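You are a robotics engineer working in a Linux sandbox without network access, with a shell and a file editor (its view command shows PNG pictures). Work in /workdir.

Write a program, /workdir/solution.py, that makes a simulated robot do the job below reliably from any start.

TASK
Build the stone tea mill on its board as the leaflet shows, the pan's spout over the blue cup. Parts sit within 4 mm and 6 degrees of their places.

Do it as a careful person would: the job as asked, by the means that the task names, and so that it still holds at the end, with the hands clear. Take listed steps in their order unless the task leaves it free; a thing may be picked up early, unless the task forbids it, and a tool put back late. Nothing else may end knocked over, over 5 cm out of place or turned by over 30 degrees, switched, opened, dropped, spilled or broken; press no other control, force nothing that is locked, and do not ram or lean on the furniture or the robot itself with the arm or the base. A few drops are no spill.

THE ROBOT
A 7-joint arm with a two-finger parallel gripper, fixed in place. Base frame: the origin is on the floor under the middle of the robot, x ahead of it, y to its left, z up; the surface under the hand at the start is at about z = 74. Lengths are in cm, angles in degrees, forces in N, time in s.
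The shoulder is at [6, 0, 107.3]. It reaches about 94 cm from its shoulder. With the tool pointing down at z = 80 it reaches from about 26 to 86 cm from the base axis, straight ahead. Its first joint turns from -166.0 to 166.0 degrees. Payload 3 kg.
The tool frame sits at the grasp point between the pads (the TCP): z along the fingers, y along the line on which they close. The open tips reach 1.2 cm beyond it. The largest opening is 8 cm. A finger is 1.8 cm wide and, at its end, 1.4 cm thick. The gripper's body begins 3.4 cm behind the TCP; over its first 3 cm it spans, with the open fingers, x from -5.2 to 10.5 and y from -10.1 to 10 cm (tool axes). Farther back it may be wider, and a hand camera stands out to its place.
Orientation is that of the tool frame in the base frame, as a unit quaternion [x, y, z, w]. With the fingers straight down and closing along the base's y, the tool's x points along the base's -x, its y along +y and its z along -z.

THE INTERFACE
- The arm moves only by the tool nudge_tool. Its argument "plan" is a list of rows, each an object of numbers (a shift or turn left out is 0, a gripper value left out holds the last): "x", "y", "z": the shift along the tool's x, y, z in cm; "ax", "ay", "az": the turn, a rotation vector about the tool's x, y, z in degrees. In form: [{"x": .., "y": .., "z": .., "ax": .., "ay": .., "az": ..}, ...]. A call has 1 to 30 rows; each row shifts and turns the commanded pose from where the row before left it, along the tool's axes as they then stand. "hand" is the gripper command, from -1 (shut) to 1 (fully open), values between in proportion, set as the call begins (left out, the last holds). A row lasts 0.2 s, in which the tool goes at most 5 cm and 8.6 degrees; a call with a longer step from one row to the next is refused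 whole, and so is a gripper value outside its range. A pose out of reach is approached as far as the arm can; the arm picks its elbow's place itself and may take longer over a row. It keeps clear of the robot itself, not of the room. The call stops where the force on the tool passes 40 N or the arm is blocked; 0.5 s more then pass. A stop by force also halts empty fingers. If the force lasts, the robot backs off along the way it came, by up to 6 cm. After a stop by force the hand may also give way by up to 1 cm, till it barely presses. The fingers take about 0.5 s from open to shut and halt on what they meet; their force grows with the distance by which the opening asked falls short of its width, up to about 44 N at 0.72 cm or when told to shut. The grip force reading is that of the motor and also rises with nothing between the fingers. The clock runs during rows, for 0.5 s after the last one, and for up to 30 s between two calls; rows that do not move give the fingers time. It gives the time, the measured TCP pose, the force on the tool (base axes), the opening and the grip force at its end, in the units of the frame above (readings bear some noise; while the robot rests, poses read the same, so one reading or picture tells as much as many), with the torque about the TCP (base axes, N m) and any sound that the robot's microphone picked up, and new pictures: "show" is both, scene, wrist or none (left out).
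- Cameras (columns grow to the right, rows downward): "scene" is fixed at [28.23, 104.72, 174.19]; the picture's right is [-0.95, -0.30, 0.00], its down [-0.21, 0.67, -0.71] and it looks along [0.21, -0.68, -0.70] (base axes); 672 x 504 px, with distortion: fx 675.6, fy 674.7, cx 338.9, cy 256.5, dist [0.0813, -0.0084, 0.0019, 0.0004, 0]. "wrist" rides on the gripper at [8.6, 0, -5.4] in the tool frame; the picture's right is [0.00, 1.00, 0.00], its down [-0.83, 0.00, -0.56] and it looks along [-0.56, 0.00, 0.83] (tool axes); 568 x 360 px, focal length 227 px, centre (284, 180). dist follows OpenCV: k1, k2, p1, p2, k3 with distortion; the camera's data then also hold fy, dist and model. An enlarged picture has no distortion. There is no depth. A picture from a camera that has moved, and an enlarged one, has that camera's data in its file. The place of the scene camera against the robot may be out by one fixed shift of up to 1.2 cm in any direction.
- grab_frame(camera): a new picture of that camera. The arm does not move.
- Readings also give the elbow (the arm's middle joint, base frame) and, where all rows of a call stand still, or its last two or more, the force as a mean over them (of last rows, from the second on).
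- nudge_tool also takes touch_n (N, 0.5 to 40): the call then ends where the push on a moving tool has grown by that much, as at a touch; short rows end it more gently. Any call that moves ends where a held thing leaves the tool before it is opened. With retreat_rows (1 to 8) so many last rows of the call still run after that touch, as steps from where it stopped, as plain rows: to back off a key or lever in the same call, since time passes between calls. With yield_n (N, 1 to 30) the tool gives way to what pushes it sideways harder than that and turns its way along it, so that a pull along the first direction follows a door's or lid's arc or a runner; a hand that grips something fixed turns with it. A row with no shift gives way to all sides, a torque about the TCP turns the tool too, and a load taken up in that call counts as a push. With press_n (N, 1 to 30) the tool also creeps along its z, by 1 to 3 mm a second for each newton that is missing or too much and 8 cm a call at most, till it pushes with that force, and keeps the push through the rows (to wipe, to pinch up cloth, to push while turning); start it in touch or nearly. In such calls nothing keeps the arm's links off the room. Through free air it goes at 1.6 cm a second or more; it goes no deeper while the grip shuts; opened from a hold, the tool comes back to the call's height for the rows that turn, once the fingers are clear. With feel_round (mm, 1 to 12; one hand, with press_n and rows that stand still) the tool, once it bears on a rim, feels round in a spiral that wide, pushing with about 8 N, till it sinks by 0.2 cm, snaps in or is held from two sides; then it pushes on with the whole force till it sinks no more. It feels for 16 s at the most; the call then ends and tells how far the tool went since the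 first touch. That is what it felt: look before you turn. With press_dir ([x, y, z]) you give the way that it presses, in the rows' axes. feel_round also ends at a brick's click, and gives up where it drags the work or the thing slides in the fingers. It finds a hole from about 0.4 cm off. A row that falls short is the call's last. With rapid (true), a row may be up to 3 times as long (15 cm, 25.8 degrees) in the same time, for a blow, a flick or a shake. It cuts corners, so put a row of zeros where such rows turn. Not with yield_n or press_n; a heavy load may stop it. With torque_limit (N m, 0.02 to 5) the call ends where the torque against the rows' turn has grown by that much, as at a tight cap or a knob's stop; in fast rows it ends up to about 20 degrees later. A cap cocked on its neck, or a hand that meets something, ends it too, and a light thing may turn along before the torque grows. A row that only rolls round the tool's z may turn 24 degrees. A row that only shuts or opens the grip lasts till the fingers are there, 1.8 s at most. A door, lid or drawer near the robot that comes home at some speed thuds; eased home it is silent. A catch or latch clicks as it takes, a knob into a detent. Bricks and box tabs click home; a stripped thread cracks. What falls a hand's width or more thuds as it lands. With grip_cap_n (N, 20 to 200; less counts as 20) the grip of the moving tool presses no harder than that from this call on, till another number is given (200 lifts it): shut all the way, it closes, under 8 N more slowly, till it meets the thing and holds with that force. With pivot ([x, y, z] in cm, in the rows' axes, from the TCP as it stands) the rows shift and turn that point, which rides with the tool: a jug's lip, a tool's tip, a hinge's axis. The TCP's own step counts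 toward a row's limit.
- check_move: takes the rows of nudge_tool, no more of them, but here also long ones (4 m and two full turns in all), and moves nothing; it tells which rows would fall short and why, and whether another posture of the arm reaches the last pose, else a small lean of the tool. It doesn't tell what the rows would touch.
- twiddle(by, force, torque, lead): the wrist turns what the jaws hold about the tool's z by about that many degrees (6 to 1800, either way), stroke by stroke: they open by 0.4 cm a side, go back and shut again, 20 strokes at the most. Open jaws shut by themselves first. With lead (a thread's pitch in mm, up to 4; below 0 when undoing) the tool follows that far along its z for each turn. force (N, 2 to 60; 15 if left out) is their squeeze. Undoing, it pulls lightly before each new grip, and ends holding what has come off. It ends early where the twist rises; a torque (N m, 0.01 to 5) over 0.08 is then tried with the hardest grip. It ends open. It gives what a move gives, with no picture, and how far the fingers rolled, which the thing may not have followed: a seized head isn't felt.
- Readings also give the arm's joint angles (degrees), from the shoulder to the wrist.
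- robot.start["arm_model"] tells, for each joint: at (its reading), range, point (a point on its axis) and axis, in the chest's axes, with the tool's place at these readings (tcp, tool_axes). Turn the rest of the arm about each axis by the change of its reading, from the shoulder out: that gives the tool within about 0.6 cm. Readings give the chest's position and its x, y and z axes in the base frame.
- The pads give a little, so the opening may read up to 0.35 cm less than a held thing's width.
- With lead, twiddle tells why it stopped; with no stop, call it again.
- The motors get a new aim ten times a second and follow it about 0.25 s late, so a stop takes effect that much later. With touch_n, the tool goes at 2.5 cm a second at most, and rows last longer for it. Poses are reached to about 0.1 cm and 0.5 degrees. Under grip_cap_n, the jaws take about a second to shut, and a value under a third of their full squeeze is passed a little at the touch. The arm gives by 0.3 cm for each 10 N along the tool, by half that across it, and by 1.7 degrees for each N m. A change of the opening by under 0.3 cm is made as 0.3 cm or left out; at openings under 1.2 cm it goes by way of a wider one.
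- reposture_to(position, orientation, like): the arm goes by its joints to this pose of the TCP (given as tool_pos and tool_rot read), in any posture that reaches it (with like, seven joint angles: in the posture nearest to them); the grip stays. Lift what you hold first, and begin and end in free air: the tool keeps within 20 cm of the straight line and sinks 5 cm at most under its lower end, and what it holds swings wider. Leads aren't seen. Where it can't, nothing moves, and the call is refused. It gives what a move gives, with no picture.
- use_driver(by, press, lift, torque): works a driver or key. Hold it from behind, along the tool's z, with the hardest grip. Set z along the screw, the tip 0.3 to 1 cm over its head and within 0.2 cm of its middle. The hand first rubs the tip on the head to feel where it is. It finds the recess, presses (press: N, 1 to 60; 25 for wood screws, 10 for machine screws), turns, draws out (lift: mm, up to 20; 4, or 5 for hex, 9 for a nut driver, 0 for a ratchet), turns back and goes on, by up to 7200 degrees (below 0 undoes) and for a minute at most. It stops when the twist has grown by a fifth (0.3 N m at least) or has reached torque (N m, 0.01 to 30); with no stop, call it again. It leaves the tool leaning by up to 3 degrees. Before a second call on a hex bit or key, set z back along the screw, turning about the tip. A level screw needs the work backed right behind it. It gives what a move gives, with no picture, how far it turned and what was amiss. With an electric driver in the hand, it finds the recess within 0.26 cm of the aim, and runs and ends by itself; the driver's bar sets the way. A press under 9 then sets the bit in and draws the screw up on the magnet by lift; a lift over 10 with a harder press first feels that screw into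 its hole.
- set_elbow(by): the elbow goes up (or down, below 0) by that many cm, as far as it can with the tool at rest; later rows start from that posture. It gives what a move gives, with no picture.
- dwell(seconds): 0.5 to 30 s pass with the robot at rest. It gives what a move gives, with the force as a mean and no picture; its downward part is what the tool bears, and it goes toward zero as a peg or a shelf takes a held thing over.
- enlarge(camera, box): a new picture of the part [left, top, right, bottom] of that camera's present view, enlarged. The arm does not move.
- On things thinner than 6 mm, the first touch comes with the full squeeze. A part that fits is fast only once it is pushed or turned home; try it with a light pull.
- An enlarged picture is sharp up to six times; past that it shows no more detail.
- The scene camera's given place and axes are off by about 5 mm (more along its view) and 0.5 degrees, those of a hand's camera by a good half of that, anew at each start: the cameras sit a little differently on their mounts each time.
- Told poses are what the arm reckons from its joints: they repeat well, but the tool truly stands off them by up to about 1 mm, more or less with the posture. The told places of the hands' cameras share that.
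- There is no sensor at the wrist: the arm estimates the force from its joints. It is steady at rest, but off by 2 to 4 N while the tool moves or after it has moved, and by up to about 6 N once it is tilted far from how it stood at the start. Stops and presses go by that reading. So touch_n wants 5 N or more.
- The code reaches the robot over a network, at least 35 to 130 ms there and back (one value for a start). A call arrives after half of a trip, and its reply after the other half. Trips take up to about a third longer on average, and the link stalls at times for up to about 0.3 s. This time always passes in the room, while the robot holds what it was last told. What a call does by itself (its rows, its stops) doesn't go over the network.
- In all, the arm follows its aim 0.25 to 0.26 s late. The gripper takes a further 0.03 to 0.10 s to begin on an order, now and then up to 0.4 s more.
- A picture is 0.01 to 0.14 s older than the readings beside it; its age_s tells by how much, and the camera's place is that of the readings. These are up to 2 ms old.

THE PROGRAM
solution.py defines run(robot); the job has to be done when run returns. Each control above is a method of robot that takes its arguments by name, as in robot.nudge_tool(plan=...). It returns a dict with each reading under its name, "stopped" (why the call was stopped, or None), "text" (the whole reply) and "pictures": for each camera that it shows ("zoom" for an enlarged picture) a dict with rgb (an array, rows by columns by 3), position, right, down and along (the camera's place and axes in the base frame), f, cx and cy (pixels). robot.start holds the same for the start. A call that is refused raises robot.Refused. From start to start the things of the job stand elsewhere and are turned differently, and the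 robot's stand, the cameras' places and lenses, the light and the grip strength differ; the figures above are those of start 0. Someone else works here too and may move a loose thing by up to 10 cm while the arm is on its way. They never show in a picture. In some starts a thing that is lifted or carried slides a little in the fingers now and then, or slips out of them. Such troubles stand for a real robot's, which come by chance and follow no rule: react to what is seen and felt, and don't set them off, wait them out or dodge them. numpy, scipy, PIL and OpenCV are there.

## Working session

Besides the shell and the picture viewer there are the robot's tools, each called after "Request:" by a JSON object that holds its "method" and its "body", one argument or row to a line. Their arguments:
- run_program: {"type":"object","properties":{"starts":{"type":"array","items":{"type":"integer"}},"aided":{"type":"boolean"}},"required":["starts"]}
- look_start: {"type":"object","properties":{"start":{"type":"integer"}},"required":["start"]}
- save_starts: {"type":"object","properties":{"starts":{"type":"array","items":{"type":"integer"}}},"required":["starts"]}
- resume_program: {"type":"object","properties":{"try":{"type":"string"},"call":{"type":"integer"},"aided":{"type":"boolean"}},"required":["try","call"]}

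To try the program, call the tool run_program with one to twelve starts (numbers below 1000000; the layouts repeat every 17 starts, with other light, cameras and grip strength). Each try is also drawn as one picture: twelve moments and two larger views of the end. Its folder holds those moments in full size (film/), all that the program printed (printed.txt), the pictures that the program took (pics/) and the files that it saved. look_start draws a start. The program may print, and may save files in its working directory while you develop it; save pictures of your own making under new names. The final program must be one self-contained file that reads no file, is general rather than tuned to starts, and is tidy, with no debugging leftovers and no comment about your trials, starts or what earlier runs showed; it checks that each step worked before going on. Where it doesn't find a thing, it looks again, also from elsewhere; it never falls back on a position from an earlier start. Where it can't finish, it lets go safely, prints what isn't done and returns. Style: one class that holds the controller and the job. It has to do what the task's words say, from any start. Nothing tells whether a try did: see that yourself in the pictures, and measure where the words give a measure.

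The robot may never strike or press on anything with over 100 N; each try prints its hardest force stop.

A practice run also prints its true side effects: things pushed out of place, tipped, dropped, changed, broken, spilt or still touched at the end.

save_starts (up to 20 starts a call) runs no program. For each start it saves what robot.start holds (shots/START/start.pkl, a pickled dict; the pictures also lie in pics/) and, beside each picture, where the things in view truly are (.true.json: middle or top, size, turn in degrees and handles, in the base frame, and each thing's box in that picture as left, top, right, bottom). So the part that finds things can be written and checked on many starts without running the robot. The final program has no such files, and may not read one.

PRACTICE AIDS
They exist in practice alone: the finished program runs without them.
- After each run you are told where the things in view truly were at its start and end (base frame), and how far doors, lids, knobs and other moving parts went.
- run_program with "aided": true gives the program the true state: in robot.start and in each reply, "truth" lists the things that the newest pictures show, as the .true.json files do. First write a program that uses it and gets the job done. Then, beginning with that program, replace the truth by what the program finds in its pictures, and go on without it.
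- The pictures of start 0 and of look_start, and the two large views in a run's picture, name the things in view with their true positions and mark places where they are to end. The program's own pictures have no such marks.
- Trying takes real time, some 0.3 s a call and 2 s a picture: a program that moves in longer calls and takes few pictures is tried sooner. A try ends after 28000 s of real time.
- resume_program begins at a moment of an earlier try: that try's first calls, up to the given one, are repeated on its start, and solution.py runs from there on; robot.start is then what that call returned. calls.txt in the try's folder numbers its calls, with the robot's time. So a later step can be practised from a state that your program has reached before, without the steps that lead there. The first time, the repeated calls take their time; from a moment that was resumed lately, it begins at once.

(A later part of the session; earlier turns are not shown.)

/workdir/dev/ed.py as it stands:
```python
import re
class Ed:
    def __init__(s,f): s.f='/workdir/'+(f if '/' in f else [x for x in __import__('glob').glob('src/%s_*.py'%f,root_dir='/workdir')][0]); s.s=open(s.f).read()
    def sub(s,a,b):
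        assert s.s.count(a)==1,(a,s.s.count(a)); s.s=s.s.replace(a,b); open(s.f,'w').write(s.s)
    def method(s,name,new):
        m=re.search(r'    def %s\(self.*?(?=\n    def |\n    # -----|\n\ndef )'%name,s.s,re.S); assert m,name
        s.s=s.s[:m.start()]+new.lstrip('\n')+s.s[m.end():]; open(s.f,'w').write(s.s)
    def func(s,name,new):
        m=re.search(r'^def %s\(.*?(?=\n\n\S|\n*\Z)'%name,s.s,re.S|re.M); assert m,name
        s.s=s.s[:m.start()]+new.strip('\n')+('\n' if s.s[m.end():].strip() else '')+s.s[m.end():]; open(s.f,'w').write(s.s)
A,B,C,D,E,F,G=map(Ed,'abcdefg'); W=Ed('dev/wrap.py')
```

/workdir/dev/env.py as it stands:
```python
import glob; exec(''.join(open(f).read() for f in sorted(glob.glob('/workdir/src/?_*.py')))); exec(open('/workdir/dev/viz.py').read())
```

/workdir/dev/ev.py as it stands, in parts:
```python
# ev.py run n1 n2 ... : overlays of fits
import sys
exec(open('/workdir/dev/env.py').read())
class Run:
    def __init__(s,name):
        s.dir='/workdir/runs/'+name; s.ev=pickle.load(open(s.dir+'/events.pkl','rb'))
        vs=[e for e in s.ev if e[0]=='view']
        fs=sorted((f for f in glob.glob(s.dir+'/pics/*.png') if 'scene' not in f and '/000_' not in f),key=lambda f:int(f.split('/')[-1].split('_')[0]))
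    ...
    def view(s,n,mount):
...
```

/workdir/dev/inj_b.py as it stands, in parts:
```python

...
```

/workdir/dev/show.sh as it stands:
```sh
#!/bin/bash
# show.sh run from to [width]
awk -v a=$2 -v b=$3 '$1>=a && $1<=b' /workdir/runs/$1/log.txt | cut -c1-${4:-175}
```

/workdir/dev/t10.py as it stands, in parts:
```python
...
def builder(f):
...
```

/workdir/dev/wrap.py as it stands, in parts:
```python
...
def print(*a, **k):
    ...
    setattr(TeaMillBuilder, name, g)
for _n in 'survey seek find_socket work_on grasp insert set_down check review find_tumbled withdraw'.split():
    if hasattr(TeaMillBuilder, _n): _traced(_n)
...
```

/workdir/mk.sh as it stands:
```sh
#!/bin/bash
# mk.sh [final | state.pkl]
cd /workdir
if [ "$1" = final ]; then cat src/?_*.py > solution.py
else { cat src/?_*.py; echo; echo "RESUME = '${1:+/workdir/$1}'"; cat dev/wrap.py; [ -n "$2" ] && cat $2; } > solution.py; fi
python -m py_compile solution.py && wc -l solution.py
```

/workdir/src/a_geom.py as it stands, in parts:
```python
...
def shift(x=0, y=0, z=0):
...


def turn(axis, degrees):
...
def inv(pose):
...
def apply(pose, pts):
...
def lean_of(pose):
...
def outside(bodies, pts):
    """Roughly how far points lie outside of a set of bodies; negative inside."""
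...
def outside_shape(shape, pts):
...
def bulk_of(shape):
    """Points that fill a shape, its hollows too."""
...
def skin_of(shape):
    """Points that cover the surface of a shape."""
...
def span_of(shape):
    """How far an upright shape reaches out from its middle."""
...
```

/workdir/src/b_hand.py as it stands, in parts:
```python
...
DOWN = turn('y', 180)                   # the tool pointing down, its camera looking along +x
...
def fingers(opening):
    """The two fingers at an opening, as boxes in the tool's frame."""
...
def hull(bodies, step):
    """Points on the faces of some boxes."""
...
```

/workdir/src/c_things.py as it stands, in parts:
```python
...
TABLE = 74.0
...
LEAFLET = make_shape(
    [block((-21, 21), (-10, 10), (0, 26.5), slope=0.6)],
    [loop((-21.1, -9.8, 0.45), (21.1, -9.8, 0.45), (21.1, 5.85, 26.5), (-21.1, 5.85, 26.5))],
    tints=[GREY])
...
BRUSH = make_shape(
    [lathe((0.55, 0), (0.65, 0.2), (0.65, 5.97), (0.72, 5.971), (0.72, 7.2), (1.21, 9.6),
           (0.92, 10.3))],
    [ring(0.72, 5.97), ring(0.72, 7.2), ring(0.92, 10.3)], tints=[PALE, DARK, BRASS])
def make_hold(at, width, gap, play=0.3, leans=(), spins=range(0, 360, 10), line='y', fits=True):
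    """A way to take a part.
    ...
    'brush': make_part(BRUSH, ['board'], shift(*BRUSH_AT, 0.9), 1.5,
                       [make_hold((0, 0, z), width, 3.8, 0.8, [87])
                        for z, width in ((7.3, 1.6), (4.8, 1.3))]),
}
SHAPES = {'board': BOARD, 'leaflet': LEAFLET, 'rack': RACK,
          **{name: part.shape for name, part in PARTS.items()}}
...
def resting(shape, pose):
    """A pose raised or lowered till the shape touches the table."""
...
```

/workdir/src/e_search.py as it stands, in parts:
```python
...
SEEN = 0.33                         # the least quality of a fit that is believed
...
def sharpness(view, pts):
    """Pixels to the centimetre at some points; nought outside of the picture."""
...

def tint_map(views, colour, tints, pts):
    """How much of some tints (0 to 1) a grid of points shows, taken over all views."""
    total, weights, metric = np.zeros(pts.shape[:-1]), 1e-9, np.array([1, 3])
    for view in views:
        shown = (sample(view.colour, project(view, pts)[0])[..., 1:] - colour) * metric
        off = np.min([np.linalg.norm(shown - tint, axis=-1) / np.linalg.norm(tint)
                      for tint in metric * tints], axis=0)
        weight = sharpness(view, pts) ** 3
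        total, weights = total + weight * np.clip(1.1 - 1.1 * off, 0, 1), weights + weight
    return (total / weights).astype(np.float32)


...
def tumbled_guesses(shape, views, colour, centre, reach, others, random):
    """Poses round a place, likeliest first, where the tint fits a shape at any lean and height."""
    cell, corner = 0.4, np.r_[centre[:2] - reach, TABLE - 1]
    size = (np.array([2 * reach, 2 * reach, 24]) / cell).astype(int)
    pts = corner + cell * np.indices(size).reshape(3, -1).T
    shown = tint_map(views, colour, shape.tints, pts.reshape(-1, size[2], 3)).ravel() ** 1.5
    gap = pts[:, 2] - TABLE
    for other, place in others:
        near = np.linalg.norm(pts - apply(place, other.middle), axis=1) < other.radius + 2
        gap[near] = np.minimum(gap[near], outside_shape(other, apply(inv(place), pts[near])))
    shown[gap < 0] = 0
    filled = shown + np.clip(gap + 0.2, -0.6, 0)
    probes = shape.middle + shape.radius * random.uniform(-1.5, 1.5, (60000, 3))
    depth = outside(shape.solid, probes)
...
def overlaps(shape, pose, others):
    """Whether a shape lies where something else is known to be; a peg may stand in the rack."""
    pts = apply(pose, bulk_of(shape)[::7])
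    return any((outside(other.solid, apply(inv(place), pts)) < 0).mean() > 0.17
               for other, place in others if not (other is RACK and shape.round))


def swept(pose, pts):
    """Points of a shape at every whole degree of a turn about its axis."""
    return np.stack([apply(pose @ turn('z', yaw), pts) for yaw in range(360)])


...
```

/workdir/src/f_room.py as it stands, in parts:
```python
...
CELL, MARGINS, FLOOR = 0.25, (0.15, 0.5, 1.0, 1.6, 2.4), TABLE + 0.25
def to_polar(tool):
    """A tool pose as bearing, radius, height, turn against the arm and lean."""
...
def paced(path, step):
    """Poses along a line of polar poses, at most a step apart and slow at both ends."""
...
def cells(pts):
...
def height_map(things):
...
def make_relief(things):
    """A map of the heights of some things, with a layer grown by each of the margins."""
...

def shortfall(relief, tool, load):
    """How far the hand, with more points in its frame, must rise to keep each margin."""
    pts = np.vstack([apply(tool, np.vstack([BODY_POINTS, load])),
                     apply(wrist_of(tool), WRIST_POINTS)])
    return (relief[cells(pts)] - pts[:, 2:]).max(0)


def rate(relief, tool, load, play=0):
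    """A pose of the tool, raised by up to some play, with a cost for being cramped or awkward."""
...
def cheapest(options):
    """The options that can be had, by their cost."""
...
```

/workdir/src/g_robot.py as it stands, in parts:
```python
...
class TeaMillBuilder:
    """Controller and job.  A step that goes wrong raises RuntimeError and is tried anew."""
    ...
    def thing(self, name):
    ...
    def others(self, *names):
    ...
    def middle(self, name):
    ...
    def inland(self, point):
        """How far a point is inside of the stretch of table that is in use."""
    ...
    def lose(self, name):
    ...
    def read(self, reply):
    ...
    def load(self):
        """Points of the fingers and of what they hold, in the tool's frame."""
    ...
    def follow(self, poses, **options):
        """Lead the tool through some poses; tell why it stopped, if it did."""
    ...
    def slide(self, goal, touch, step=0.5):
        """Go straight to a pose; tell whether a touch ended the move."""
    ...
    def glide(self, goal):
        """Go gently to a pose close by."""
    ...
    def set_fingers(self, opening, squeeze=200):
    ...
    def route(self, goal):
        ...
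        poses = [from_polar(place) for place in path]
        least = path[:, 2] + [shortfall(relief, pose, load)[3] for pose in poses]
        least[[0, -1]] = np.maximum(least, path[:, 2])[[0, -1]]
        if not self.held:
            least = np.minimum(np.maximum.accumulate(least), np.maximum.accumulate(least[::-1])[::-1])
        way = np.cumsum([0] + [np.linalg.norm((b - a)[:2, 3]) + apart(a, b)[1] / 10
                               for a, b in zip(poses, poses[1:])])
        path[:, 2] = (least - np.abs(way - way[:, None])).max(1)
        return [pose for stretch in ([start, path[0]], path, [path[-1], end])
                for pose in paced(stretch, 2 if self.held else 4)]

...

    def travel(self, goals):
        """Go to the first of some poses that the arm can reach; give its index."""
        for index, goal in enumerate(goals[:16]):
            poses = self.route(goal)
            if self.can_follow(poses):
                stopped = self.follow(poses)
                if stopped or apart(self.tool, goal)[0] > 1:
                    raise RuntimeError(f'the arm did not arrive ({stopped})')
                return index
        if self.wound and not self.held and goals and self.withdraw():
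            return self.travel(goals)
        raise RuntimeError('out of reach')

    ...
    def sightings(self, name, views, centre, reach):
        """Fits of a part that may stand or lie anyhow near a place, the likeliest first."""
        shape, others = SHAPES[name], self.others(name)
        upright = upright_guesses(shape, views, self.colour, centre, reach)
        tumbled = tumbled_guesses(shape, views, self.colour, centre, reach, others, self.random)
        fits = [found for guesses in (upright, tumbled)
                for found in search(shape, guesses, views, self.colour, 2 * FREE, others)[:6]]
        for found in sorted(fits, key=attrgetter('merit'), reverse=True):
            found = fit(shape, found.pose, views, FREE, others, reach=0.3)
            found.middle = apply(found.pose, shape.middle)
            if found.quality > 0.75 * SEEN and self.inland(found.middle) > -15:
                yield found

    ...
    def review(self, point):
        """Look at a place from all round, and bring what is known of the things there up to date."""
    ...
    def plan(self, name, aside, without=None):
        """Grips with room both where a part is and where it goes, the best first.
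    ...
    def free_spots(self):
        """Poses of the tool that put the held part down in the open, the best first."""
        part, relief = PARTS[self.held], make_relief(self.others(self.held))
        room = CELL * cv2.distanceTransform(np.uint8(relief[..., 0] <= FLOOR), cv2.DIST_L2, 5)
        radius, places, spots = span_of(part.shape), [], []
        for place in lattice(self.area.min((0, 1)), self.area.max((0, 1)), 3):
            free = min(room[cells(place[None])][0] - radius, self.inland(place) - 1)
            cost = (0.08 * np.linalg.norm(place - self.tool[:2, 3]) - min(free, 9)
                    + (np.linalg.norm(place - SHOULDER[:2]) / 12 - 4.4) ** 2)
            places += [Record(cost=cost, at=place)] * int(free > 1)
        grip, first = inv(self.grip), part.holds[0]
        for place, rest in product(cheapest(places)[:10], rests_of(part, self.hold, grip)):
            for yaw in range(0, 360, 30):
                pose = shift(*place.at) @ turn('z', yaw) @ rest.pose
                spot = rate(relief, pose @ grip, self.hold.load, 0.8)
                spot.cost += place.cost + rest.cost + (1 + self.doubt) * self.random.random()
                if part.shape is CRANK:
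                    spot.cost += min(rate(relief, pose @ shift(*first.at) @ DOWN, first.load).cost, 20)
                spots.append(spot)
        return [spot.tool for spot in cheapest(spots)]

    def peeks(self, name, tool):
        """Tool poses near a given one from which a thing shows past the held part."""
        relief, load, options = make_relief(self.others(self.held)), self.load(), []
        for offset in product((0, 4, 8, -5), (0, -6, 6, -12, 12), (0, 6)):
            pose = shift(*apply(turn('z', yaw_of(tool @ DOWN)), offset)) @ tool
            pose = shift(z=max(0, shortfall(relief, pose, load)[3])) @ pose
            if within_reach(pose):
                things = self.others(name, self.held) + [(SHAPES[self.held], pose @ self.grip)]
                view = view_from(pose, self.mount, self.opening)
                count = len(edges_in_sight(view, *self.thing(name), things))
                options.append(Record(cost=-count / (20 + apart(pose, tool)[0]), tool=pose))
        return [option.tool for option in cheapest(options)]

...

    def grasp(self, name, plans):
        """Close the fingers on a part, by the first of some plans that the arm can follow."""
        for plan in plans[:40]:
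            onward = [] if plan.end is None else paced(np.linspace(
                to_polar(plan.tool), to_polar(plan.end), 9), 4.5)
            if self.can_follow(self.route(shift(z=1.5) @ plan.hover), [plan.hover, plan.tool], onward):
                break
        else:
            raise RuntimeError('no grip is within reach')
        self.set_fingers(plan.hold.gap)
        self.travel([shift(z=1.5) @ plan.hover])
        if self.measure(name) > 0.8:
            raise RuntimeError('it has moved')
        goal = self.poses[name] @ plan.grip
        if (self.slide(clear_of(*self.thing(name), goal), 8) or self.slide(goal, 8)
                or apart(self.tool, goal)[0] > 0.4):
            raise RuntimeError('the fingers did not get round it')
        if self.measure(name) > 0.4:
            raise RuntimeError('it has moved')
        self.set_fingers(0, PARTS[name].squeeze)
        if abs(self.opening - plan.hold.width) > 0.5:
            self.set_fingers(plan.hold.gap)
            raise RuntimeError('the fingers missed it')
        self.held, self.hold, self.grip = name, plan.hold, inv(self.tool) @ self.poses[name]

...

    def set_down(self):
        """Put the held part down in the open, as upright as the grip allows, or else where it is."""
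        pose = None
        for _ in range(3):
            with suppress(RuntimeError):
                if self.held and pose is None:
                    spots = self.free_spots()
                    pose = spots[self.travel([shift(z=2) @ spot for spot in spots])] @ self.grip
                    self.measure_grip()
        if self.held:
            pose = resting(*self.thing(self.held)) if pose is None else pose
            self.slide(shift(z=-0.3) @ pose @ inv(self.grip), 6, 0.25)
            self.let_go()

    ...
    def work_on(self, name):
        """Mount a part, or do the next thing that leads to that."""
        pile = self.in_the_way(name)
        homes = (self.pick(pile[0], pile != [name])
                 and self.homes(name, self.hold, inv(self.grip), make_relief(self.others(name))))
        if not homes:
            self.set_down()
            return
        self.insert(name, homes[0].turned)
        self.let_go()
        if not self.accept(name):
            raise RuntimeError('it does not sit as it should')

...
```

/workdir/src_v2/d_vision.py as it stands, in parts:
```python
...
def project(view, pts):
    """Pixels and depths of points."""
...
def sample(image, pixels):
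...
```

View /workdir/runs/025_start28/film.png

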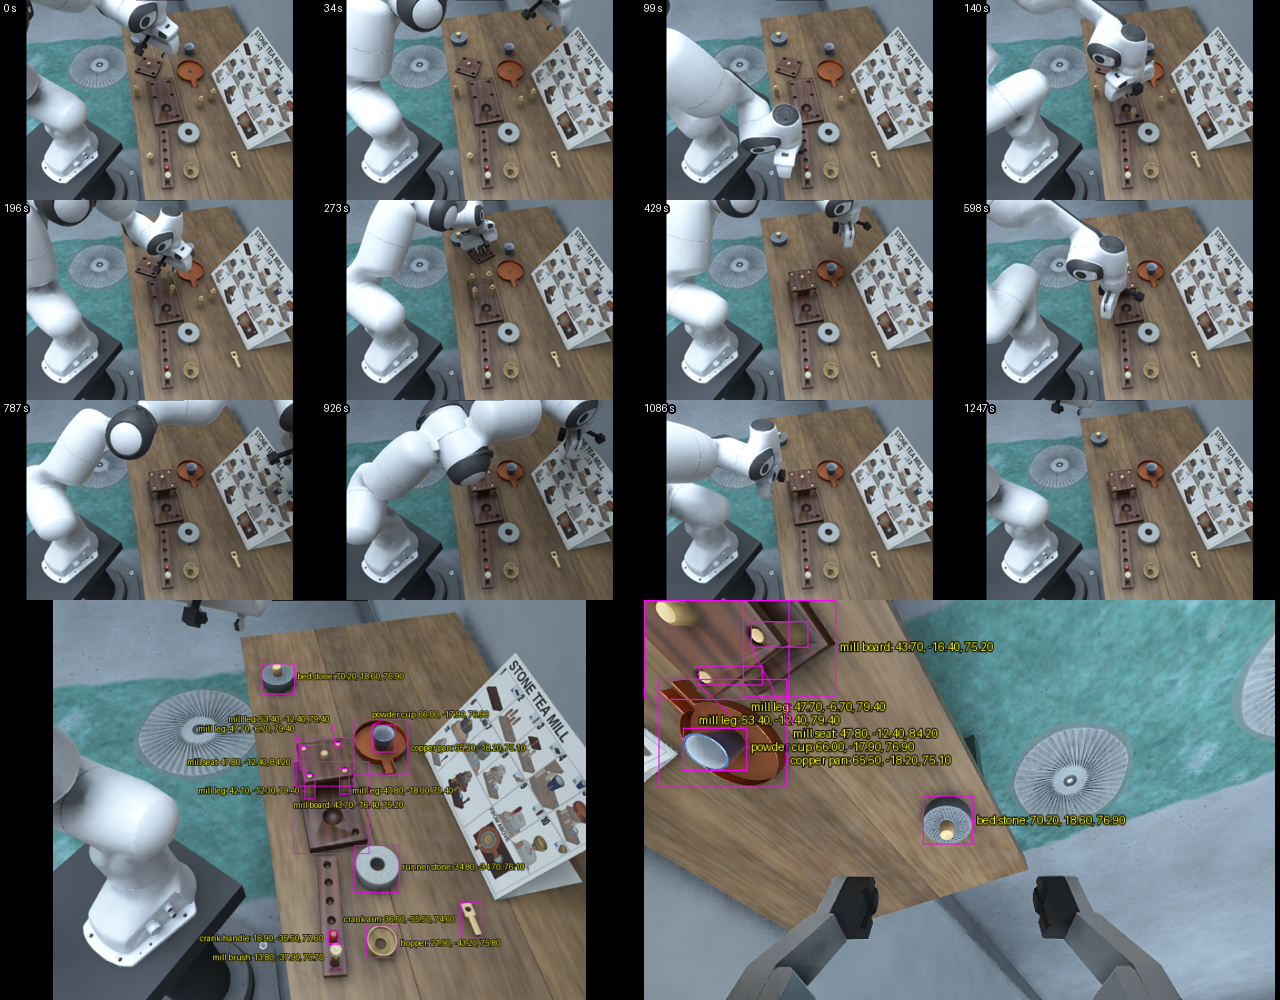

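```bash
cd /workdir && grep -nE "stopped in|SOUND" runs/025_start29/log.txt | grep -v "changed by as much" | cut -c1-220; echo; dev/show.sh 025_start29 283 330 170 | grep -v fit0 | head -30; echo; dev/show.sh 025_start29 494 530 170 | grep -v fit0 | head -24; echo; dev/show.sh 025_start29 840 875 150 | grep -v fit0 | grep -E "q 0.[4-9].*BRUSH|BRUSH q 0.[4-9]|PRINT|check_move|grasp|work_on|mounted"; dev/show.sh 025_start28 620 656 150 | grep -v fit0 | grep -E "CUP|PRINT|check_move|grasp|work_on|mounted" | tail
```

```text
249:300   nudge 26 {} pos [21.92 38.12 88.9 ] F [1.9 7.5 0. ] w 5.51 22.0 stopped in row 12: the force on the tool passed its limit at
252:303   SOUND thud
428:498    nudge 30 {} pos [28.9  58.27 79.49] F [ 2.1  1.  -0.5] w 0.0 34.1 stopped in row 17: the held thing left the tool; the command

283   fit SEAT q 0.62 n 438 moved 0.03/0.3 lean 0.2 | vs truth [-0.14  0.09 -0.05] yaw -180.0 tilt 0
283  INJECT board belief [5.59 2.18]
283  work_on cup t=335
283   grasp cup t=335
285    nudge 1 {'hand': 0.8, 'grip_cap_n': 200} pos [12.37 47.69 89.47] F [ 1.5  0.2 -2.3] w 7.24 0.0 
288    fit CUP q 0.68 n 273 moved 0.07/0.0 lean 0.0 | vs truth [-0.18  0.18 -0.02] tilt 0
289    nudge 3 {'touch_n': 8} pos [-6.34 55.92 80.88] F [ 0.  -0.5  0.6] w 7.24 0.1 
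290    nudge 6 {'touch_n': 8} pos [-6.46 55.92 78.29] F [ 1.9 -1.3 -1.3] w 7.24 0.1 
291    fit CUP q 0.43 n 272 moved 0.09/0.0 lean 0.0 | vs truth [-0.19  0.19  0.06] tilt 0
292    nudge 1 {'hand': -1.0, 'grip_cap_n': 25} pos [-6.44 55.92 78.29] F [ 1.9 -1.5 -1.4] w 5.51 21.5 
292    hold (0, 0, 4.3) polar [103.  57.  78.  18.  -0. -20.] j1 90
294   fit CUP q 0.52 n 270 moved 0.10/1.5 lean 1.5 | vs truth [-0.2   0.19 -0.02] tilt 0
294   fit CUP q 0.20 n 268 moved 0.55/2.7 lean 2.6 | vs truth [-0.45  0.58 -0.99] tilt 0
294   fit CUP q 0.22 n 271 moved 0.73/4.0 lean 4.1 | vs truth [-0.64  1.   -1.38] tilt 0
294   fit CUP q 0.09 n 275 moved 1.43/4.0 lean 4.1 | vs truth [-1.05  1.71 -2.69] tilt 0
294   fit CUP q 0.38 n 275 moved 0.11/9.8 lean 5.3 | vs truth [-0.27  0.32 -0.19] tilt 0
294   insert cup t=349
297    fit CUP q 0.51 n 272 moved 0.11/1.4 lean 1.4 | vs truth [-0.07  0.13  0.07] tilt 1
297    fit CUP q 0.30 n 261 moved 0.69/10.4 lean 10.6 | vs truth [-0.19  0.35 -0.48] tilt 1
297    fit CUP q 0.17 n 268 moved 0.67/2.7 lean 2.6 | vs truth [-0.39  0.93 -1.38] tilt 1
297    fit CUP q 0.06 n 248 moved 0.44/5.2 lean 5.5 | vs truth [-0.51  0.22 -2.06] tilt 1
297    fit CUP q 0.56 n 272 moved 0.09/13.0 lean 2.1 | vs truth [-0.07  0.16  0.04] tilt 1
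298    fit BOARD q 0.08 n 269 moved 1.21/0.2 lean 0.0 | vs truth [4.57 2.99 0.01] yaw -0.0 tilt 0
298  PRINT cup: the board is not where it was
298  set_down t=356
300   nudge 26 {} pos [21.92 38.12 88.9 ] F [1.9 7.5 0. ] w 5.51 22.0 stopped in row 12: the force on the tool passed its limit at
301   INJECT drop cup row 2 of 19
303   nudge 2 {'hand': 0.68} pos [28.65 35.41 89.93] F [ 1.  -0.2 -1.3] w 6.72 0.0 
303   SOUND thud
304   bottom at 10.9 inland 14.9

494    nudge 1 {'hand': -1.0, 'grip_cap_n': 200} pos [33.53 32.48 75.39] F [-1.3  0.8 -1.2] w 1.11 44.6 
494    hold (3.2, 0, 0.6) polar [50. 43. 75. 61. -0. -0.] j1 90
496   fit CRANK q 0.69 n 73 moved 0.09/0.7 lean 0.5 | vs truth [-0.05  0.15 -0.08] yaw 0.4 tilt 0
496   set_down t=621
497    INJECT drop crank arm row 35 of 38
498    nudge 30 {} pos [28.9  58.27 79.49] F [ 2.1  1.  -0.5] w 0.0 34.1 stopped in row 17: the held thing left the tool; the command
498  seek crank arm t=625
498   review [29.6  59.3  78.63] t=625
518    find_tumbled crank arm [29.6  59.3  75.12] t=642
518     search CRANK q 0.74 merit 0.66 [31.07 56.92 74.62] yaw -125 lean 3 | vs truth [-0.13  0.12  0.02] yaw -0.1 tilt 0 1s
518     search CRANK q 0.75 merit 0.61 [31.09 56.91 74.61] yaw -125 lean 1 | vs truth [-0.11  0.11  0.01] yaw -0.0 tilt 0 3s
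518     fit CRANK q 0.64 n 1360 moved 0.02/0.7 lean 1.9 | vs truth [-0.12  0.13  0.  ] yaw -0.1 tilt 0
530     search CRANK q 0.81 merit 0.71 [31.1  56.9  74.59] yaw -125 lean 1 | vs truth [-0.1   0.1  -0.01] yaw -0.1 tilt 0 1s
530     search CRANK q 0.81 merit 0.64 [31.1  56.9  74.59] yaw -125 lean 1 | vs truth [-0.1   0.1  -0.01] yaw -0.1 tilt 0 2s
530     fit CRANK q 0.72 n 840 moved 0.00/0.1 lean 0.7 | vs truth [-0.1   0.1  -0.01] yaw -0.1 tilt 0
530    fit BOARD q 0.63 n 1137 moved 0.16/0.1 lean 0.0 | vs truth [-0.08  0.03 -0.08] yaw 0.2 tilt 0
530    fit LEAFLET q 0.73 n 450 moved 0.09/0.1 lean 0.0 | vs truth [0.06 0.18 0.01] yaw 0.0 tilt 0
530    fit CRANK q 0.66 n 1360 moved 0.02/0.4 lean 0.4 | vs truth [-0.1   0.12 -0.  ] yaw -0.0 tilt 0
530    fit BED q 0.54 n 187 moved 0.20/1.9 lean 1.9 
530    fit PAN q 0.57 n 432 moved 0.13/0.1 lean 0.0 
530    fit CUP q 0.55 n 666 moved 0.10/1.8 lean 0.8 | vs truth [-0.13  0.01 -0.04] tilt 0
530    mounted 9 lost []
530  work_on crank arm t=656
530   withdraw t=656

841    mounted 12 lost ['brush']
873    mounted 12 lost []
873  work_on brush t=1089
873   grasp brush t=1089
873  PRINT brush: no grip is within reach
645     search CUP q 0.30 merit 0.16 [ 51.65 -70.84  83.03] yaw -64 lean 150 | vs truth [-14.35 -52.94   6.13] tilt 0 2s
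645     fit CUP q 0.28 n 443 moved 1.14/0.4 lean 150.6 | vs truth [-14.64 -54.     5.83] tilt 0
650     check_move row 6, 7, 8, 9, 10, 12 (row 6: the arm is stretched; short by 0.2 cm and 6.0 degrees; another postur
654     search CUP none 0s
654     search CUP q 0.48 merit 0.34 [ 52.88 -69.36  96.32] yaw 94 lean 85 | vs truth [-13.12 -51.46  19.42] tilt 0 1s
654     fit CUP q 0.45 n 399 moved 0.11/0.0 lean 85.4 | vs truth [-13.11 -51.43  19.52] tilt 0
654    mounted 5 lost []
654  work_on cup t=768
654   grasp cup t=768
654  PRINT cup: no grip is within reach
```

```bash
cd /workdir && dev/show.sh 025_start29 845 873 150 | grep -v fit0 | grep -E "BRUSH" | sort -k5 -r | head -4; python - <<'E'
exec(open('/workdir/dev/t10.py').read().split("if __name__")[0])
np.set_printoptions(precision=1,suppress=True,linewidth=200)
b=builder('runs/025_start29/state_0873.pkl'); print(b.middle('brush'),lean_of(b.poses['brush']),b.poses['brush'][:3,2],b.middle('rack'),b.middle('leaflet'),len(b.plan('brush',False)))
E
python dev/t19.py 025_start29:$(python -c "
import pickle;T=[e for e in pickle.load(open('runs/025_start29/events.pkl','rb')) if e[0]=='tumbled'];print([e[1] for e in T].index(687))")
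```

```text
873     fit BRUSH q 0.38 n 787 moved 0.06/3.1 lean 82.5 | vs truth [-1.11  0.63  0.32] tilt 87
873     search BRUSH q 0.36 merit 0.25 [36.31 18.08 75.31] yaw -122 lean 82 | vs truth [-1.09  0.68  0.31] tilt 87 2s
861     fit BRUSH q 0.26 n 265 moved 0.83/2.5 lean 111.6 | vs truth [ 5.9  -6.17  2.85] tilt 87
861     search BRUSH q 0.22 merit 0.11 [43.8  11.76 78.26] yaw 132 lean 112 | vs truth [ 6.4  -5.64  3.26] tilt 87 3s
[36.3 18.  75.3] 82.52052591409155 [-0.8  0.5  0.1] [33.4 14.6 75. ] [45.8 65.4 87.2] 0
025_start29:5 687 10 [([37.4, 17.4, 75.0], 87)]
```

View /workdir/m.png

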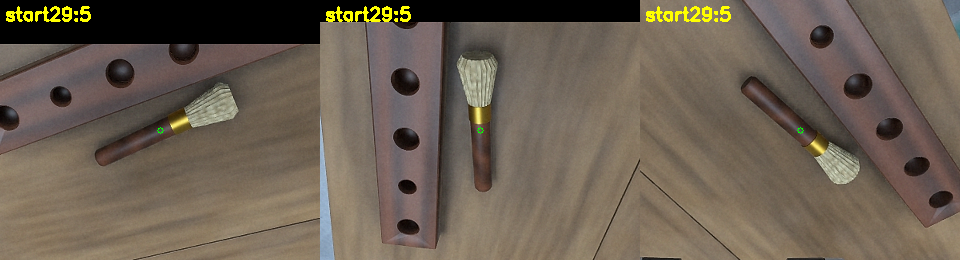

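```bash
cd /workdir && cp -r src src_v3 && python - <<'E'
exec(open('dev/ed.py').read())
E.func('tint_map','''
def tint_image(view, colour, tint, known):
    """How much of a tint (0 to 1) each pixel shows; known things of that tint count for little."""
    metric = np.array([1, 3])
    off = np.linalg.norm((view.colour[..., 1:] - colour - tint) * metric, axis=-1)
    news = np.ones(off.shape)
    for shape, pose in known:
        pixels, depth = project(view, apply(pose, bulk_of(shape)[::3]))
        if tint in shape.tints and depth.max() > 3:
            cv2.fillConvexPoly(news, cv2.convexHull(pixels[depth > 3].astype(np.int32)), 0.35)
    return news * np.clip(1.1 - 1.1 * off / np.linalg.norm(metric * tint), 0, 1)


def tint_map(views, colour, tints, pts, known=()):
    """How much of some tints (0 to 1) a grid of points shows, taken over all views."""
    total, weights = np.zeros(pts.shape[:-1]), 1e-9
    for view in views:
        image = np.max([tint_image(view, colour, tint, known) for tint in tints], axis=0)
        weight = sharpness(view, pts) ** 3
        total, weights = total + weight * sample(image, project(view, pts)[0]), weights + weight
    return (total / weights).astype(np.float32)
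''')
E.sub("shown = tint_map(views, colour, shape.tints, pts.reshape(-1, size[2], 3)).ravel() ** 1.5","shown = tint_map(views, colour, shape.tints, pts.reshape(-1, size[2], 3), others).ravel() ** 1.5")
E.sub("return any((outside(other.solid, apply(inv(place), pts)) < 0).mean() > 0.17","return any((outside_shape(other, apply(inv(place), pts)) < 0).mean() > 0.17")
E.sub('''def swept(pose, pts):''','''def floats(shape, pose, others):
    """Whether a shape has nothing under it, as a picture of it on the leaflet."""
    pts = apply(pose, skin_of(shape))
    relief = make_relief([thing for thing in others if thing[0] is not LEAFLET])
    return (pts[:, 2] - relief[cells(pts)][:, 2]).min() > 1


def swept(pose, pts):''')
G.sub("""            if found.quality > 0.75 * SEEN and self.inland(found.middle) > -15:
""","""            if (found.quality > 0.75 * SEEN and self.inland(found.middle) > -15
                    and not floats(shape, found.pose, others)):
""")
E
export OMP_NUM_THREADS=1 OPENBLAS_NUM_THREADS=1
(python dev/t18.py 019_start3 020_start16 020_start9 023_start26 023_start27 023_start30 023_start31 023_start32 > dev/r_a.txt 2>&1 &) ; timeout 570 python dev/t18.py 025_start28 025_start29 023_start29 > dev/r_b.txt 2>&1; cat dev/r_a.txt dev/r_b.txt | cut -c5- | tr -d "'"
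```

```text
start3 0 219 cup dist 1 tilt 0 RANK 0 [0.58] 8s
start3 1 280 pan dist 10 tilt 0 RANK 0 [0.50] 19s
start3 2 348 bed stone dist 6 tilt 0 RANK 0 [0.72] 6s
start3 3 440 crank arm dist 1 tilt 0 RANK 0 [0.64, 0.31] 6s
start16 0 177 leg 4 dist 0 tilt 0 RANK 0 [0.58] 7s
start9 0 338 pan dist 10 tilt 0 RANK 0 [0.51] 21s
start26 0 248 pan dist 4 tilt 11 RANK 0 [0.47] 19s
start26 1 377 crank arm dist 1 tilt 0 RANK 0 [0.58] 6s
start26 2 449 crank arm dist 1 tilt 0 RANK 0 [0.49, 0.26] 5s
start26 3 548 hopper dist 2 tilt 0 RANK 0 [0.62] 9s
start27 0 109 leg 1 dist 1 tilt 90 RANK 0 [0.47] 7s
start27 1 296 cup dist 5 tilt 0 RANK 0 [0.46] 7s
start27 2 367 pan dist 4 tilt 0 RANK 0 [0.45] 20s
start27 3 525 crank handle dist 5 tilt 87 RANK 0 [0.54] 5s
start30 0 109 leg 1 dist 4 tilt 0 RANK 0 [0.56] 7s
start30 1 182 leg 2 dist 3 tilt 0 RANK 0 [0.57] 7s
start30 2 350 pan dist 0 tilt 0 RANK 0 [0.54] 19s
start30 3 470 crank arm dist 7 tilt 180 RANK 0 [0.68, 0.32] 5s
start30 4 542 crank handle dist 2 tilt 87 RANK 0 [0.58] 5s
start30 5 638 brush dist 5 tilt 87 RANK 0 [0.61] 6s
start30 6 670 brush dist 5 tilt 87 RANK 0 [0.60] 6s
start30 7 691 brush dist 1 tilt 87 RANK 0 [0.61] 6s
start31 0 131 leg 2 dist 3 tilt 90 RANK 0 [0.44] 7s
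start31 1 222 leg 3 dist 4 tilt 90 RANK 0 [0.53] 8s
start31 2 234 crank arm dist 5 tilt 0 RANK 0 [0.60] 5s
start31 3 345 seat dist 1 tilt 37 RANK 0 [0.50] 9s
start31 4 557 crank handle dist 3 tilt 0 RANK 0 [0.56] 5s
start31 5 627 hopper dist 2 tilt 0 RANK 0 [0.67] 9s
start32 0 151 leg 3 dist 4 tilt 90 RANK 0 [0.51] 7s
start32 1 224 leg 4 dist 10 tilt 90 RANK 0 [0.51, 0.26] 8s
start28 0 114 leg 1 dist 3 tilt 0 RANK 0 [0.42] 7s
start28 1 321 cup dist 2 tilt 0 RANK 0 [0.42] 8s
start28 2 353 cup dist 2 tilt 0 RANK 0 [0.42] 7s
start28 3 374 cup dist 4 tilt 0 RANK 0 [0.43] 7s
start28 4 395 cup dist 15 tilt 0 RANK 0 [0.43] 6s
start28 5 416 cup dist 18 tilt 0 RANK 0 [0.42] 7s
start28 20 791 cup dist 15 tilt 0 RANK 0 [0.45] 6s
start28 23 864 cup dist 18 tilt 0 RANK 0 [0.42] 8s
start28 25 916 cup dist 4 tilt 0 RANK 0 [0.42] 8s
start29 0 137 leg 2 dist 2 tilt 90 RANK 0 [0.54] 8s
start29 1 324 cup dist 12 tilt 80 RANK 0 [0.59] 7s
start29 2 438 runner stone dist 8 tilt 0 RANK 0 [0.57] 8s
start29 3 518 crank arm dist 3 tilt 0 RANK 0 [0.64] 6s
start29 4 614 hopper dist 4 tilt 0 RANK 0 [0.72] 8s
start29 5 687 brush dist 4 tilt 87 RANK 0 [0.61] 8s
start29 6 708 brush dist 4 tilt 87 RANK 0 [0.62, 0.26] 7s
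start29 7 729 brush dist 12 tilt 87 RANK 0 [0.56] 7s
start29 8 769 brush dist 15 tilt 87 RANK 0 [0.59] 6s
start29 9 801 brush dist 16 tilt 87 RANK 0 [0.55] 7s
start29 10 821 brush dist 18 tilt 87 RANK 0 [0.60] 3s
start29 12 893 brush dist 1 tilt 87 RANK 0 [0.62] 7s
start29 13 914 brush dist 1 tilt 87 RANK 0 [0.59, 0.28] 7s
start29 14 935 brush dist 12 tilt 87 RANK 0 [0.55] 6s
start29 15 975 brush dist 16 tilt 87 RANK 0 [0.56] 7s
start29 16 1019 brush dist 15 tilt 87 RANK 0 [0.61] 6s
start29 17 1027 brush dist 18 tilt 87 RANK 0 [0.61] 3s
start29 0 132 leg 2 dist 8 tilt 90 RANK 0 [0.52, 0.51] 7s
start29 1 209 brush dist 0 tilt 0 RANK 0 [0.58] 7s
start29 16 419 brush dist 10 tilt 0 RANK 0 [0.54] 7s
start29 17 443 leg 3 dist 17 tilt 90 RANK 0 [0.48] 6s
start29 18 480 brush dist 7 tilt 0 RANK 0 [0.54] 7s
start29 19 507 brush dist 7 tilt 0 RANK 0 [0.54] 6s
start29 20 532 brush dist 7 tilt 0 RANK 0 [0.54] 7s
start29 21 557 brush dist 7 tilt 0 RANK 0 [0.56] 7s
start29 22 582 brush dist 7 tilt 0 RANK 0 [0.58] 7s
start29 23 607 brush dist 7 tilt 0 RANK 0 [0.56] 7s
start29 24 632 brush dist 7 tilt 0 RANK 0 [0.56] 7s
start29 25 657 brush dist 7 tilt 0 RANK 0 [0.51] 6s
start29 26 682 brush dist 7 tilt 0 RANK 0 [0.56] 7s
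start29 27 707 brush dist 7 tilt 0 RANK 0 [0.54] 7s
```

```bash
cd /workdir && python - <<'E'
exec(open('dev/ed.py').read())
F.sub('''def shortfall(relief, tool, load):''','''def room_in(relief, level):
    """A map of the distances to the nearest thing that rises over a level."""
    return CELL * cv2.distanceTransform(np.uint8(relief[..., 0] <= level), cv2.DIST_L2, 5)


def shortfall(relief, tool, load):''')
G.sub("        room = CELL * cv2.distanceTransform(np.uint8(relief[..., 0] <= FLOOR), cv2.DIST_L2, 5)\n        radius, places, spots = span_of(part.shape), [], []",
      "        room, radius, places, spots = room_in(relief, FLOOR), span_of(part.shape), [], []")
G.sub('''    def peeks(self, name, tool):''','''    def strokes(self, name):
        """Strokes of the shut fingers that push a part towards the open, the best first."""
        pts, middle = apply(self.poses[name], skin_of(SHAPES[name])), self.middle(name)
        relief, whole = make_relief(self.others(name)), make_relief(self.others())
        floor, load, strokes = max(pts[:, 2].min(), TABLE), hull(fingers(0), 0.5), []
        room = room_in(relief, floor + 0.6)
        for bearing, veer in product(range(0, 360, 10), (0, -25, 25)):
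            axes = shift(*middle[:2], floor + 1.5) @ turn('z', bearing)
            start = axes @ shift(apply(inv(axes), pts)[:, 0].min() - 2) @ turn('z', veer)
            half, way = (shift(*length * start[:3, 0]) for length in (3, 6))
            free = min(room[cells(apply(way, pts))].min(), self.inland(apply(way, middle)), 3)
            for yaw, pitch in product(range(0, 360, 90), (0, -35)) if free > 0 else ():
                tool = start @ turn('z', yaw) @ turn('y', pitch) @ DOWN
                cost = sum(rate(layers, step @ tool, load).cost
                           for layers, step in ((whole, shift()), (relief, half), (relief, way)))
                strokes.append(Record(cost=cost - 15 * free + self.doubt * self.random.random(),
                                      start=tool, end=way @ tool))
        return cheapest(strokes)

    def peeks(self, name, tool):''')
G.sub('''    def grasp(self, name, plans):
        """Close the fingers on a part, by the first of some plans that the arm can follow."""''','''    def shove(self, name):
        """Push a part a little way towards the open."""
        strokes = self.strokes(name)
        self.set_fingers(0)
        stroke = strokes[self.travel([shift(z=4) @ stroke.start for stroke in strokes])]
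        if not self.slide(stroke.start, 8):
            self.slide(stroke.end, 12)
        self.glide(shift(z=4) @ self.slide_back(stroke))

    def grasp(self, name, plans):
        """Close the fingers on a part, by the first of some plans that the arm can follow."""''')
G.sub("        self.glide(shift(z=4) @ self.slide_back(stroke))\n","        self.glide(shift(z=4) @ self.tool)\n")
G.sub("""        else:
            raise RuntimeError('no grip is within reach')
""","""        else:
            if name not in self.mounted and self.doubt:
                self.shove(name)
            raise RuntimeError('no grip is within reach')
""")
C.sub("""                       [make_hold((0, 0, z), width, 3.8, 0.8, [87])
                        for z, width in ((7.3, 1.6), (4.8, 1.3))]),""","""                       [make_hold((0, 0, z), width, gap, 0.8, [87])
                        for z, width, gap in ((7.3, 1.6, 3.8), (4.8, 1.3, 3.2), (2.6, 1.3, 2.6))]),""")
G.sub('''    def travel(self, goals):
''','''    def travel(self, goals, **options):
''')
G.sub("stopped = self.follow(poses)\n","stopped = self.follow(poses, **options)\n")
G.sub("return self.travel(goals)","return self.travel(goals, **options)")
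G.sub("def set_down(self):","def set_down(self, **options):")
G.sub("""                    pose = spots[self.travel([shift(z=2) @ spot for spot in spots])] @ self.grip
""","""                    chosen = self.travel([shift(z=2) @ spot for spot in spots], **options)
                    pose = spots[chosen] @ self.grip
""")
G.sub("""                    self.set_down()
                self.review(place)""","""                    self.set_down(touch_n=12)
                self.review(place)""")
G.sub("""        return [pose for stretch in ([start, path[0]], path, [path[-1], end])
                for pose in paced(stretch, 2 if self.held else 4)]""","""        step = 2 if self.held else 4
        return paced([start, path[0]], step) + paced(path, step) + paced([path[-1], end], 2)""")
W.sub("'survey seek find_socket","'survey seek shove find_socket")
E
cat > dev/t20.py <<'E'
exec(open('/workdir/dev/t10.py').read().split("if __name__")[0])
import time
np.set_printoptions(precision=1,suppress=True,linewidth=200)
b=builder('runs/025_start29/state_0873.pkl'); R=b.poses['rack']; B=b.poses['board']; b.doubt=0
def show(tag):
    t=time.time(); P=b.plan('brush',False); S=b.strokes('brush'); a=inv(b.poses['rack'])
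    print(tag,'plans',len(P),P[0].hold.at if P else '','strokes',len(S),*([S[0].cost.round(),apply(a,b.middle('brush')),(a@S[0].start)[:3,3],(a@S[0].end)[:3,3],to_polar(S[0].start)[3:]] if S else []),'%.1fs'%(time.time()-t))
for tag,fr,x,y,yaw in (('rack',R,0,3.45,0),('rack',R,0,3.2,176),('rack',R,5,3.9,10),('rack front',R,0,-3.45,0),('board',B,5,7.75,0),('board mill',B,-5,7.75,0),('board front',B,0,-7.75,0),('board end',B,13.5,0,90)):
    b.poses['brush']=resting(BRUSH,fr@shift(x,y)@turn('z',yaw)@turn('y',87)@shift(*-BRUSH.middle)); show(tag)
E
python dev/t20.py
```

```text
rack plans 0  strokes 6 -7.0 [-0.   3.4  1. ] [-7.1  4.5  1.5] [-1.4  6.2  1.5] [23.  0.  0.] 0.7s
rack plans 0  strokes 4 -10.0 [-0.   3.2  1. ] [7.  4.7 1.5] [1.1 6.  1.5] [14.5  0.   0. ] 0.6s
rack plans 0  strokes 10 -7.0 [5.  3.9 1. ] [-1.5  6.   1.5] [4.5 6.7 1.5] [21.5  0.   0. ] 0.7s
rack front plans 0  strokes 0 0.2s
board plans 0  strokes 0 0.7s
board mill plans 0  strokes 0 0.7s
board front plans 0  strokes 0 0.3s
board end plans 0  strokes 4 -17.0 [-18.7   9.7   1. ] [-18.5   2.5   1.5] [-16.1   8.    1.5] [53.1  0.   0. ] 0.6s
```

```bash
cd /workdir && python - <<'E'
exec(open('dev/ed.py').read())
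G.method('strokes','''
    def strokes(self, name):
        """Strokes by which the shut fingers rake a part towards the open, the best first."""
        pts, middle = apply(self.poses[name], skin_of(SHAPES[name])), self.middle(name)
        relief, whole = make_relief(self.others(name)), make_relief(self.others())
        room, heights = room_in(relief, pts[:, 2].min() + 0.7), height_map([self.thing(name)])
        load, strokes = hull(fingers(0), 0.25), []
        for bearing, rake in product(range(0, 360, 20), RAKES):
            way = 5 * turn('z', bearing)[:3, 0]
            free = min(room[cells(pts + way)].min(), self.inland(middle + way) + 3, 4)
            for point in self.random.choice(pts - 0.08 * way, 120 * (free > 0)):
                start = shift(*point) @ turn('z', bearing) @ rake
                rise = shortfall(whole, start, load)[0]
                bite = heights[cells(point + np.outer((0.1, 0.2, 0.3), way))].max() - point[2] - rise
                start, end = (shift(z=rise + 0.01) @ pose for pose in (start, shift(*way) @ start))
                cost = (sum(rate(relief, pose, load).cost for pose in (start, end)) / 5 - 3 * free
                        - 15 * min(bite, 0.6) + 0.5 * np.linalg.norm(point - middle))
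                strokes += [Record(cost=cost, start=start, way=way)] * int(bite > -0.5)
        return cheapest(strokes)
''')
G.method('shove','''
    def rake(self, name):
        """Draw a part a little way towards the open."""
        strokes = self.strokes(name)
        self.set_fingers(0)
        stroke = strokes[self.travel([shift(z=3) @ stroke.start for stroke in strokes])]
        self.slide(shift(z=-0.6) @ stroke.start, 5, 0.25)
        self.slide(shift(*stroke.way) @ self.tool, 15)
        self.glide(shift(z=3) @ self.tool)
''')
G.sub("self.shove(name)","self.rake(name)")
W.sub("seek shove","seek rake")
B.sub('''PALM = ''','''RAKES = [turn('y', 35) @ DOWN @ shift(-0.92, 0, -1.1),      # tool poses about an edge of the tips
         turn('y', 25) @ turn('z', 180) @ DOWN @ shift(0.92, 0, -1.1)]
PALM = ''')
E
python - <<'E'
exec(open('/workdir/dev/env.py').read())
for r in RAKES: p=apply(r,hull(fingers(0),.25)); print(p[p[:,2].argsort()[:3]].round(2))
E
sed -i "s/(a@S\[0\].end)\[:3,3\],to_polar(S\[0\].start)\[3:\]/a[:3,:3]@S[0].way,to_polar(S[0].start)[3:],lean_of(S[0].start@DOWN).round()/" dev/t20.py; python dev/t20.py
```

```text
[[ 1.51 -0.9  -1.06]
 [ 1.51 -0.68 -1.06]
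 [ 1.51  0.22 -1.06]]
[[ 1.67 -0.23 -0.78]
 [ 1.67 -1.13 -0.78]
 [ 1.67 -0.9  -0.78]]
rack plans 0  strokes 3 -0.0 [-0.   3.4  1. ] [4.9 4.5 3.5] [2.4 4.4 0. ] [176.8   0.  -25. ] 25.0 2.8s
rack plans 0  strokes 0 2.6s
rack plans 0  strokes 2 6.0 [5.  3.9 1. ] [10.9  5.2  3.4] [4.6 1.9 0. ] [144.   0. -25.] 25.0 2.6s
rack front plans 0  strokes 0 0.6s
board plans 0  strokes 2 3.0 [-26.8  17.8   1. ] [-21.6  18.5   3.5] [3.7 3.3 0. ] [118.9   0.  -25. ] 25.0 3.1s
board mill plans 0  strokes 0 3.1s
board front plans 0  strokes 0 2.6s
board end plans 0  strokes 3 4.0 [-18.7   9.7   1. ] [-17.9  15.4   3.4] [3.7 3.3 0. ] [122.7   0.  -25. ] 25.0 2.8s
```

```bash
cd /workdir && python - <<'E'
exec(open('dev/ed.py').read())
B.sub('''RAKES = [turn('y', 35) @ DOWN @ shift(-0.92, 0, -1.1),      # tool poses about an edge of the tips
         turn('y', 25) @ turn('z', 180) @ DOWN @ shift(0.92, 0, -1.1)]
''','''RAKES = [turn('z', yaw) @ turn('y', lean) @ DOWN @ shift(0.92 * np.sign(lean), 0, -1.1)
         for yaw in (0, 180) for lean in (40, -25)]     # tool poses about the tips' lower edge
''')
E
python - <<'E'
exec(open('/workdir/dev/env.py').read())
for r in RAKES: p=apply(r,hull(fingers(0),.25)); print(p[p[:,2].argsort()[:1]].round(2))
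E
python dev/t20.py
```

```text
[[ 0.   -0.68  0.  ]]
[[0.   0.22 0.  ]]
[[0.   0.68 0.  ]]
[[ 0.   -0.22  0.  ]]
rack plans 0  strokes 1374 -10.0 [-0.   3.4  1. ] [3.4 1.9 3.5] [2.4 4.4 0. ] [176.2   0.  -25. ] 25.0 4.9s
rack plans 0  strokes 1201 -10.0 [-0.   3.2  1. ] [-4.3  1.7  3.5] [0.7 4.9 0. ] [183.6  -0.  -25. ] 25.0 4.8s
rack plans 0  strokes 1495 -14.0 [5.  3.9 1. ] [9.8 3.1 3.2] [-1.   4.9  0. ] [44.3 -0.  40. ] 40.0 4.6s
rack front plans 0  strokes 227 2.0 [-0.  -3.5  1. ] [ 2.  -2.7  3.5] [ 4.8 -1.6  0. ] [ 97.6  -0.  -25. ] 25.0 0.9s
board plans 0  strokes 324 -4.0 [-26.8  17.8   1. ] [-23.2  16.3   3.9] [2.4 4.4 0. ] [136.5   0.  -25. ] 25.0 5.7s
board mill plans 0  strokes 0 5.4s
board front plans 0  strokes 114 0.0 [-32.6   2.6   1. ] [-29.9   2.8   3.9] [ 3.9 -3.1  0. ] [ 20.9  -0.  -25. ] 25.0 5.6s
board end plans 0  strokes 383 -4.0 [-18.7   9.7   1. ] [-19.9  13.4   3.9] [4.6 1.9 0. ] [ 99.7  -0.  -25. ] 25.0 5.7s
```

```bash
cd /workdir && cat > dev/inj_c.py <<'E'

_assemble = TeaMillBuilder.assemble
def _anew(s):
    s.lose('brush'); return _assemble(s)
TeaMillBuilder.assemble = _anew
E
sed -n '/^_check = /,/^TeaMillBuilder.check/p' dev/inj_b.py >> dev/inj_c.py; ./mk.sh runs/025_start29/state_0873.pkl dev/inj_c.py
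```

```text
1730 solution.py
```

Request:
{"method": "resume_program", "body": {
  "try": "025_start29",
  "call": 873,
  "aided": true
}}

```text
start 29: the program ran to its end; ended at 1122 s after 32 calls; force stops 1, the hardest at 62 N; side effects: none; picture: runs/026_start29/film.png
truly, at the start (base frame, cm): mill leg middle [37.6, 51.8, 78.3], turned 155.0 degrees; mill leg middle [33.5, 46.8, 78.3], turned 62.0 degrees; mill leg middle [28.9, 44.8, 78.3], turned 166.0 degrees; mill leg middle [39.4, 28.8, 78.3], turned 29.0 degrees; powder cup middle [-6.3, 55.8, 76.5], turned -20.0 degrees; mill seat middle [25.4, 57.2, 75.8], turned -107.0 degrees; copper pan middle [6.8, 67.2, 75.1], turned 68.0 degrees; runner stone middle [52.8, 32.1, 76.1], turned -37.0 degrees; crank arm middle [33.1, 33.6, 74.6], turned 111.0 degrees; crank handle middle [39.9, 39.4, 76.8], turned 8.0 degrees; hopper middle [44.1, 23.4, 75.8], turned -56.0 degrees; mill brush middle [40.9, 7.8, 79.7], turned -42.0 degrees; mill board middle [16.4, 43.7, 75.2], turned -45.0 degrees; peg rack middle [33.5, 14.5, 75.0], turned -42.0 degrees; leaflet middle [45.8, 65.1, 87.3], turned -46.0 degrees
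truly, at the end (base frame, cm): copper pan middle [13.5, 46.8, 84.9], turned -45.0 degrees; runner stone middle [12.5, 47.9, 89.5], turned -135.0 degrees; hopper middle [12.5, 47.9, 92.2], turned 41.0 degrees; mill brush middle [37.4, 17.4, 75.0], turned -112.0 degrees; peg rack middle [33.5, 14.5, 75.0], turned -42.0 degrees; mill board middle [16.4, 43.6, 75.2], turned -45.0 degrees
CRASH ckle.dump({k: v for k, v in vars(s).items() if k != 'robot'}, open(f'state_{_S.n:04d}.pkl', 'wb'))
                                     ~~~~~~~~~~~^^^^^^^^^^^^^^^^^^^^^^^^^^^^^^^^^^^^^^^^^^^^^^^^^^^^^^^^^^^^^^^^^^^^^^^^^^^^^^^^^^^^^^^^^
AttributeError: Can't get local object 'run.<locals>.<lambda>'
```

```bash
cd /workdir && sed -i "s/if k != 'robot'}/if k not in ('robot', 'survey')}/" dev/wrap.py && ./mk.sh runs/025_start29/state_0873.pkl dev/inj_c.py
```

```text
1730 solution.py
```

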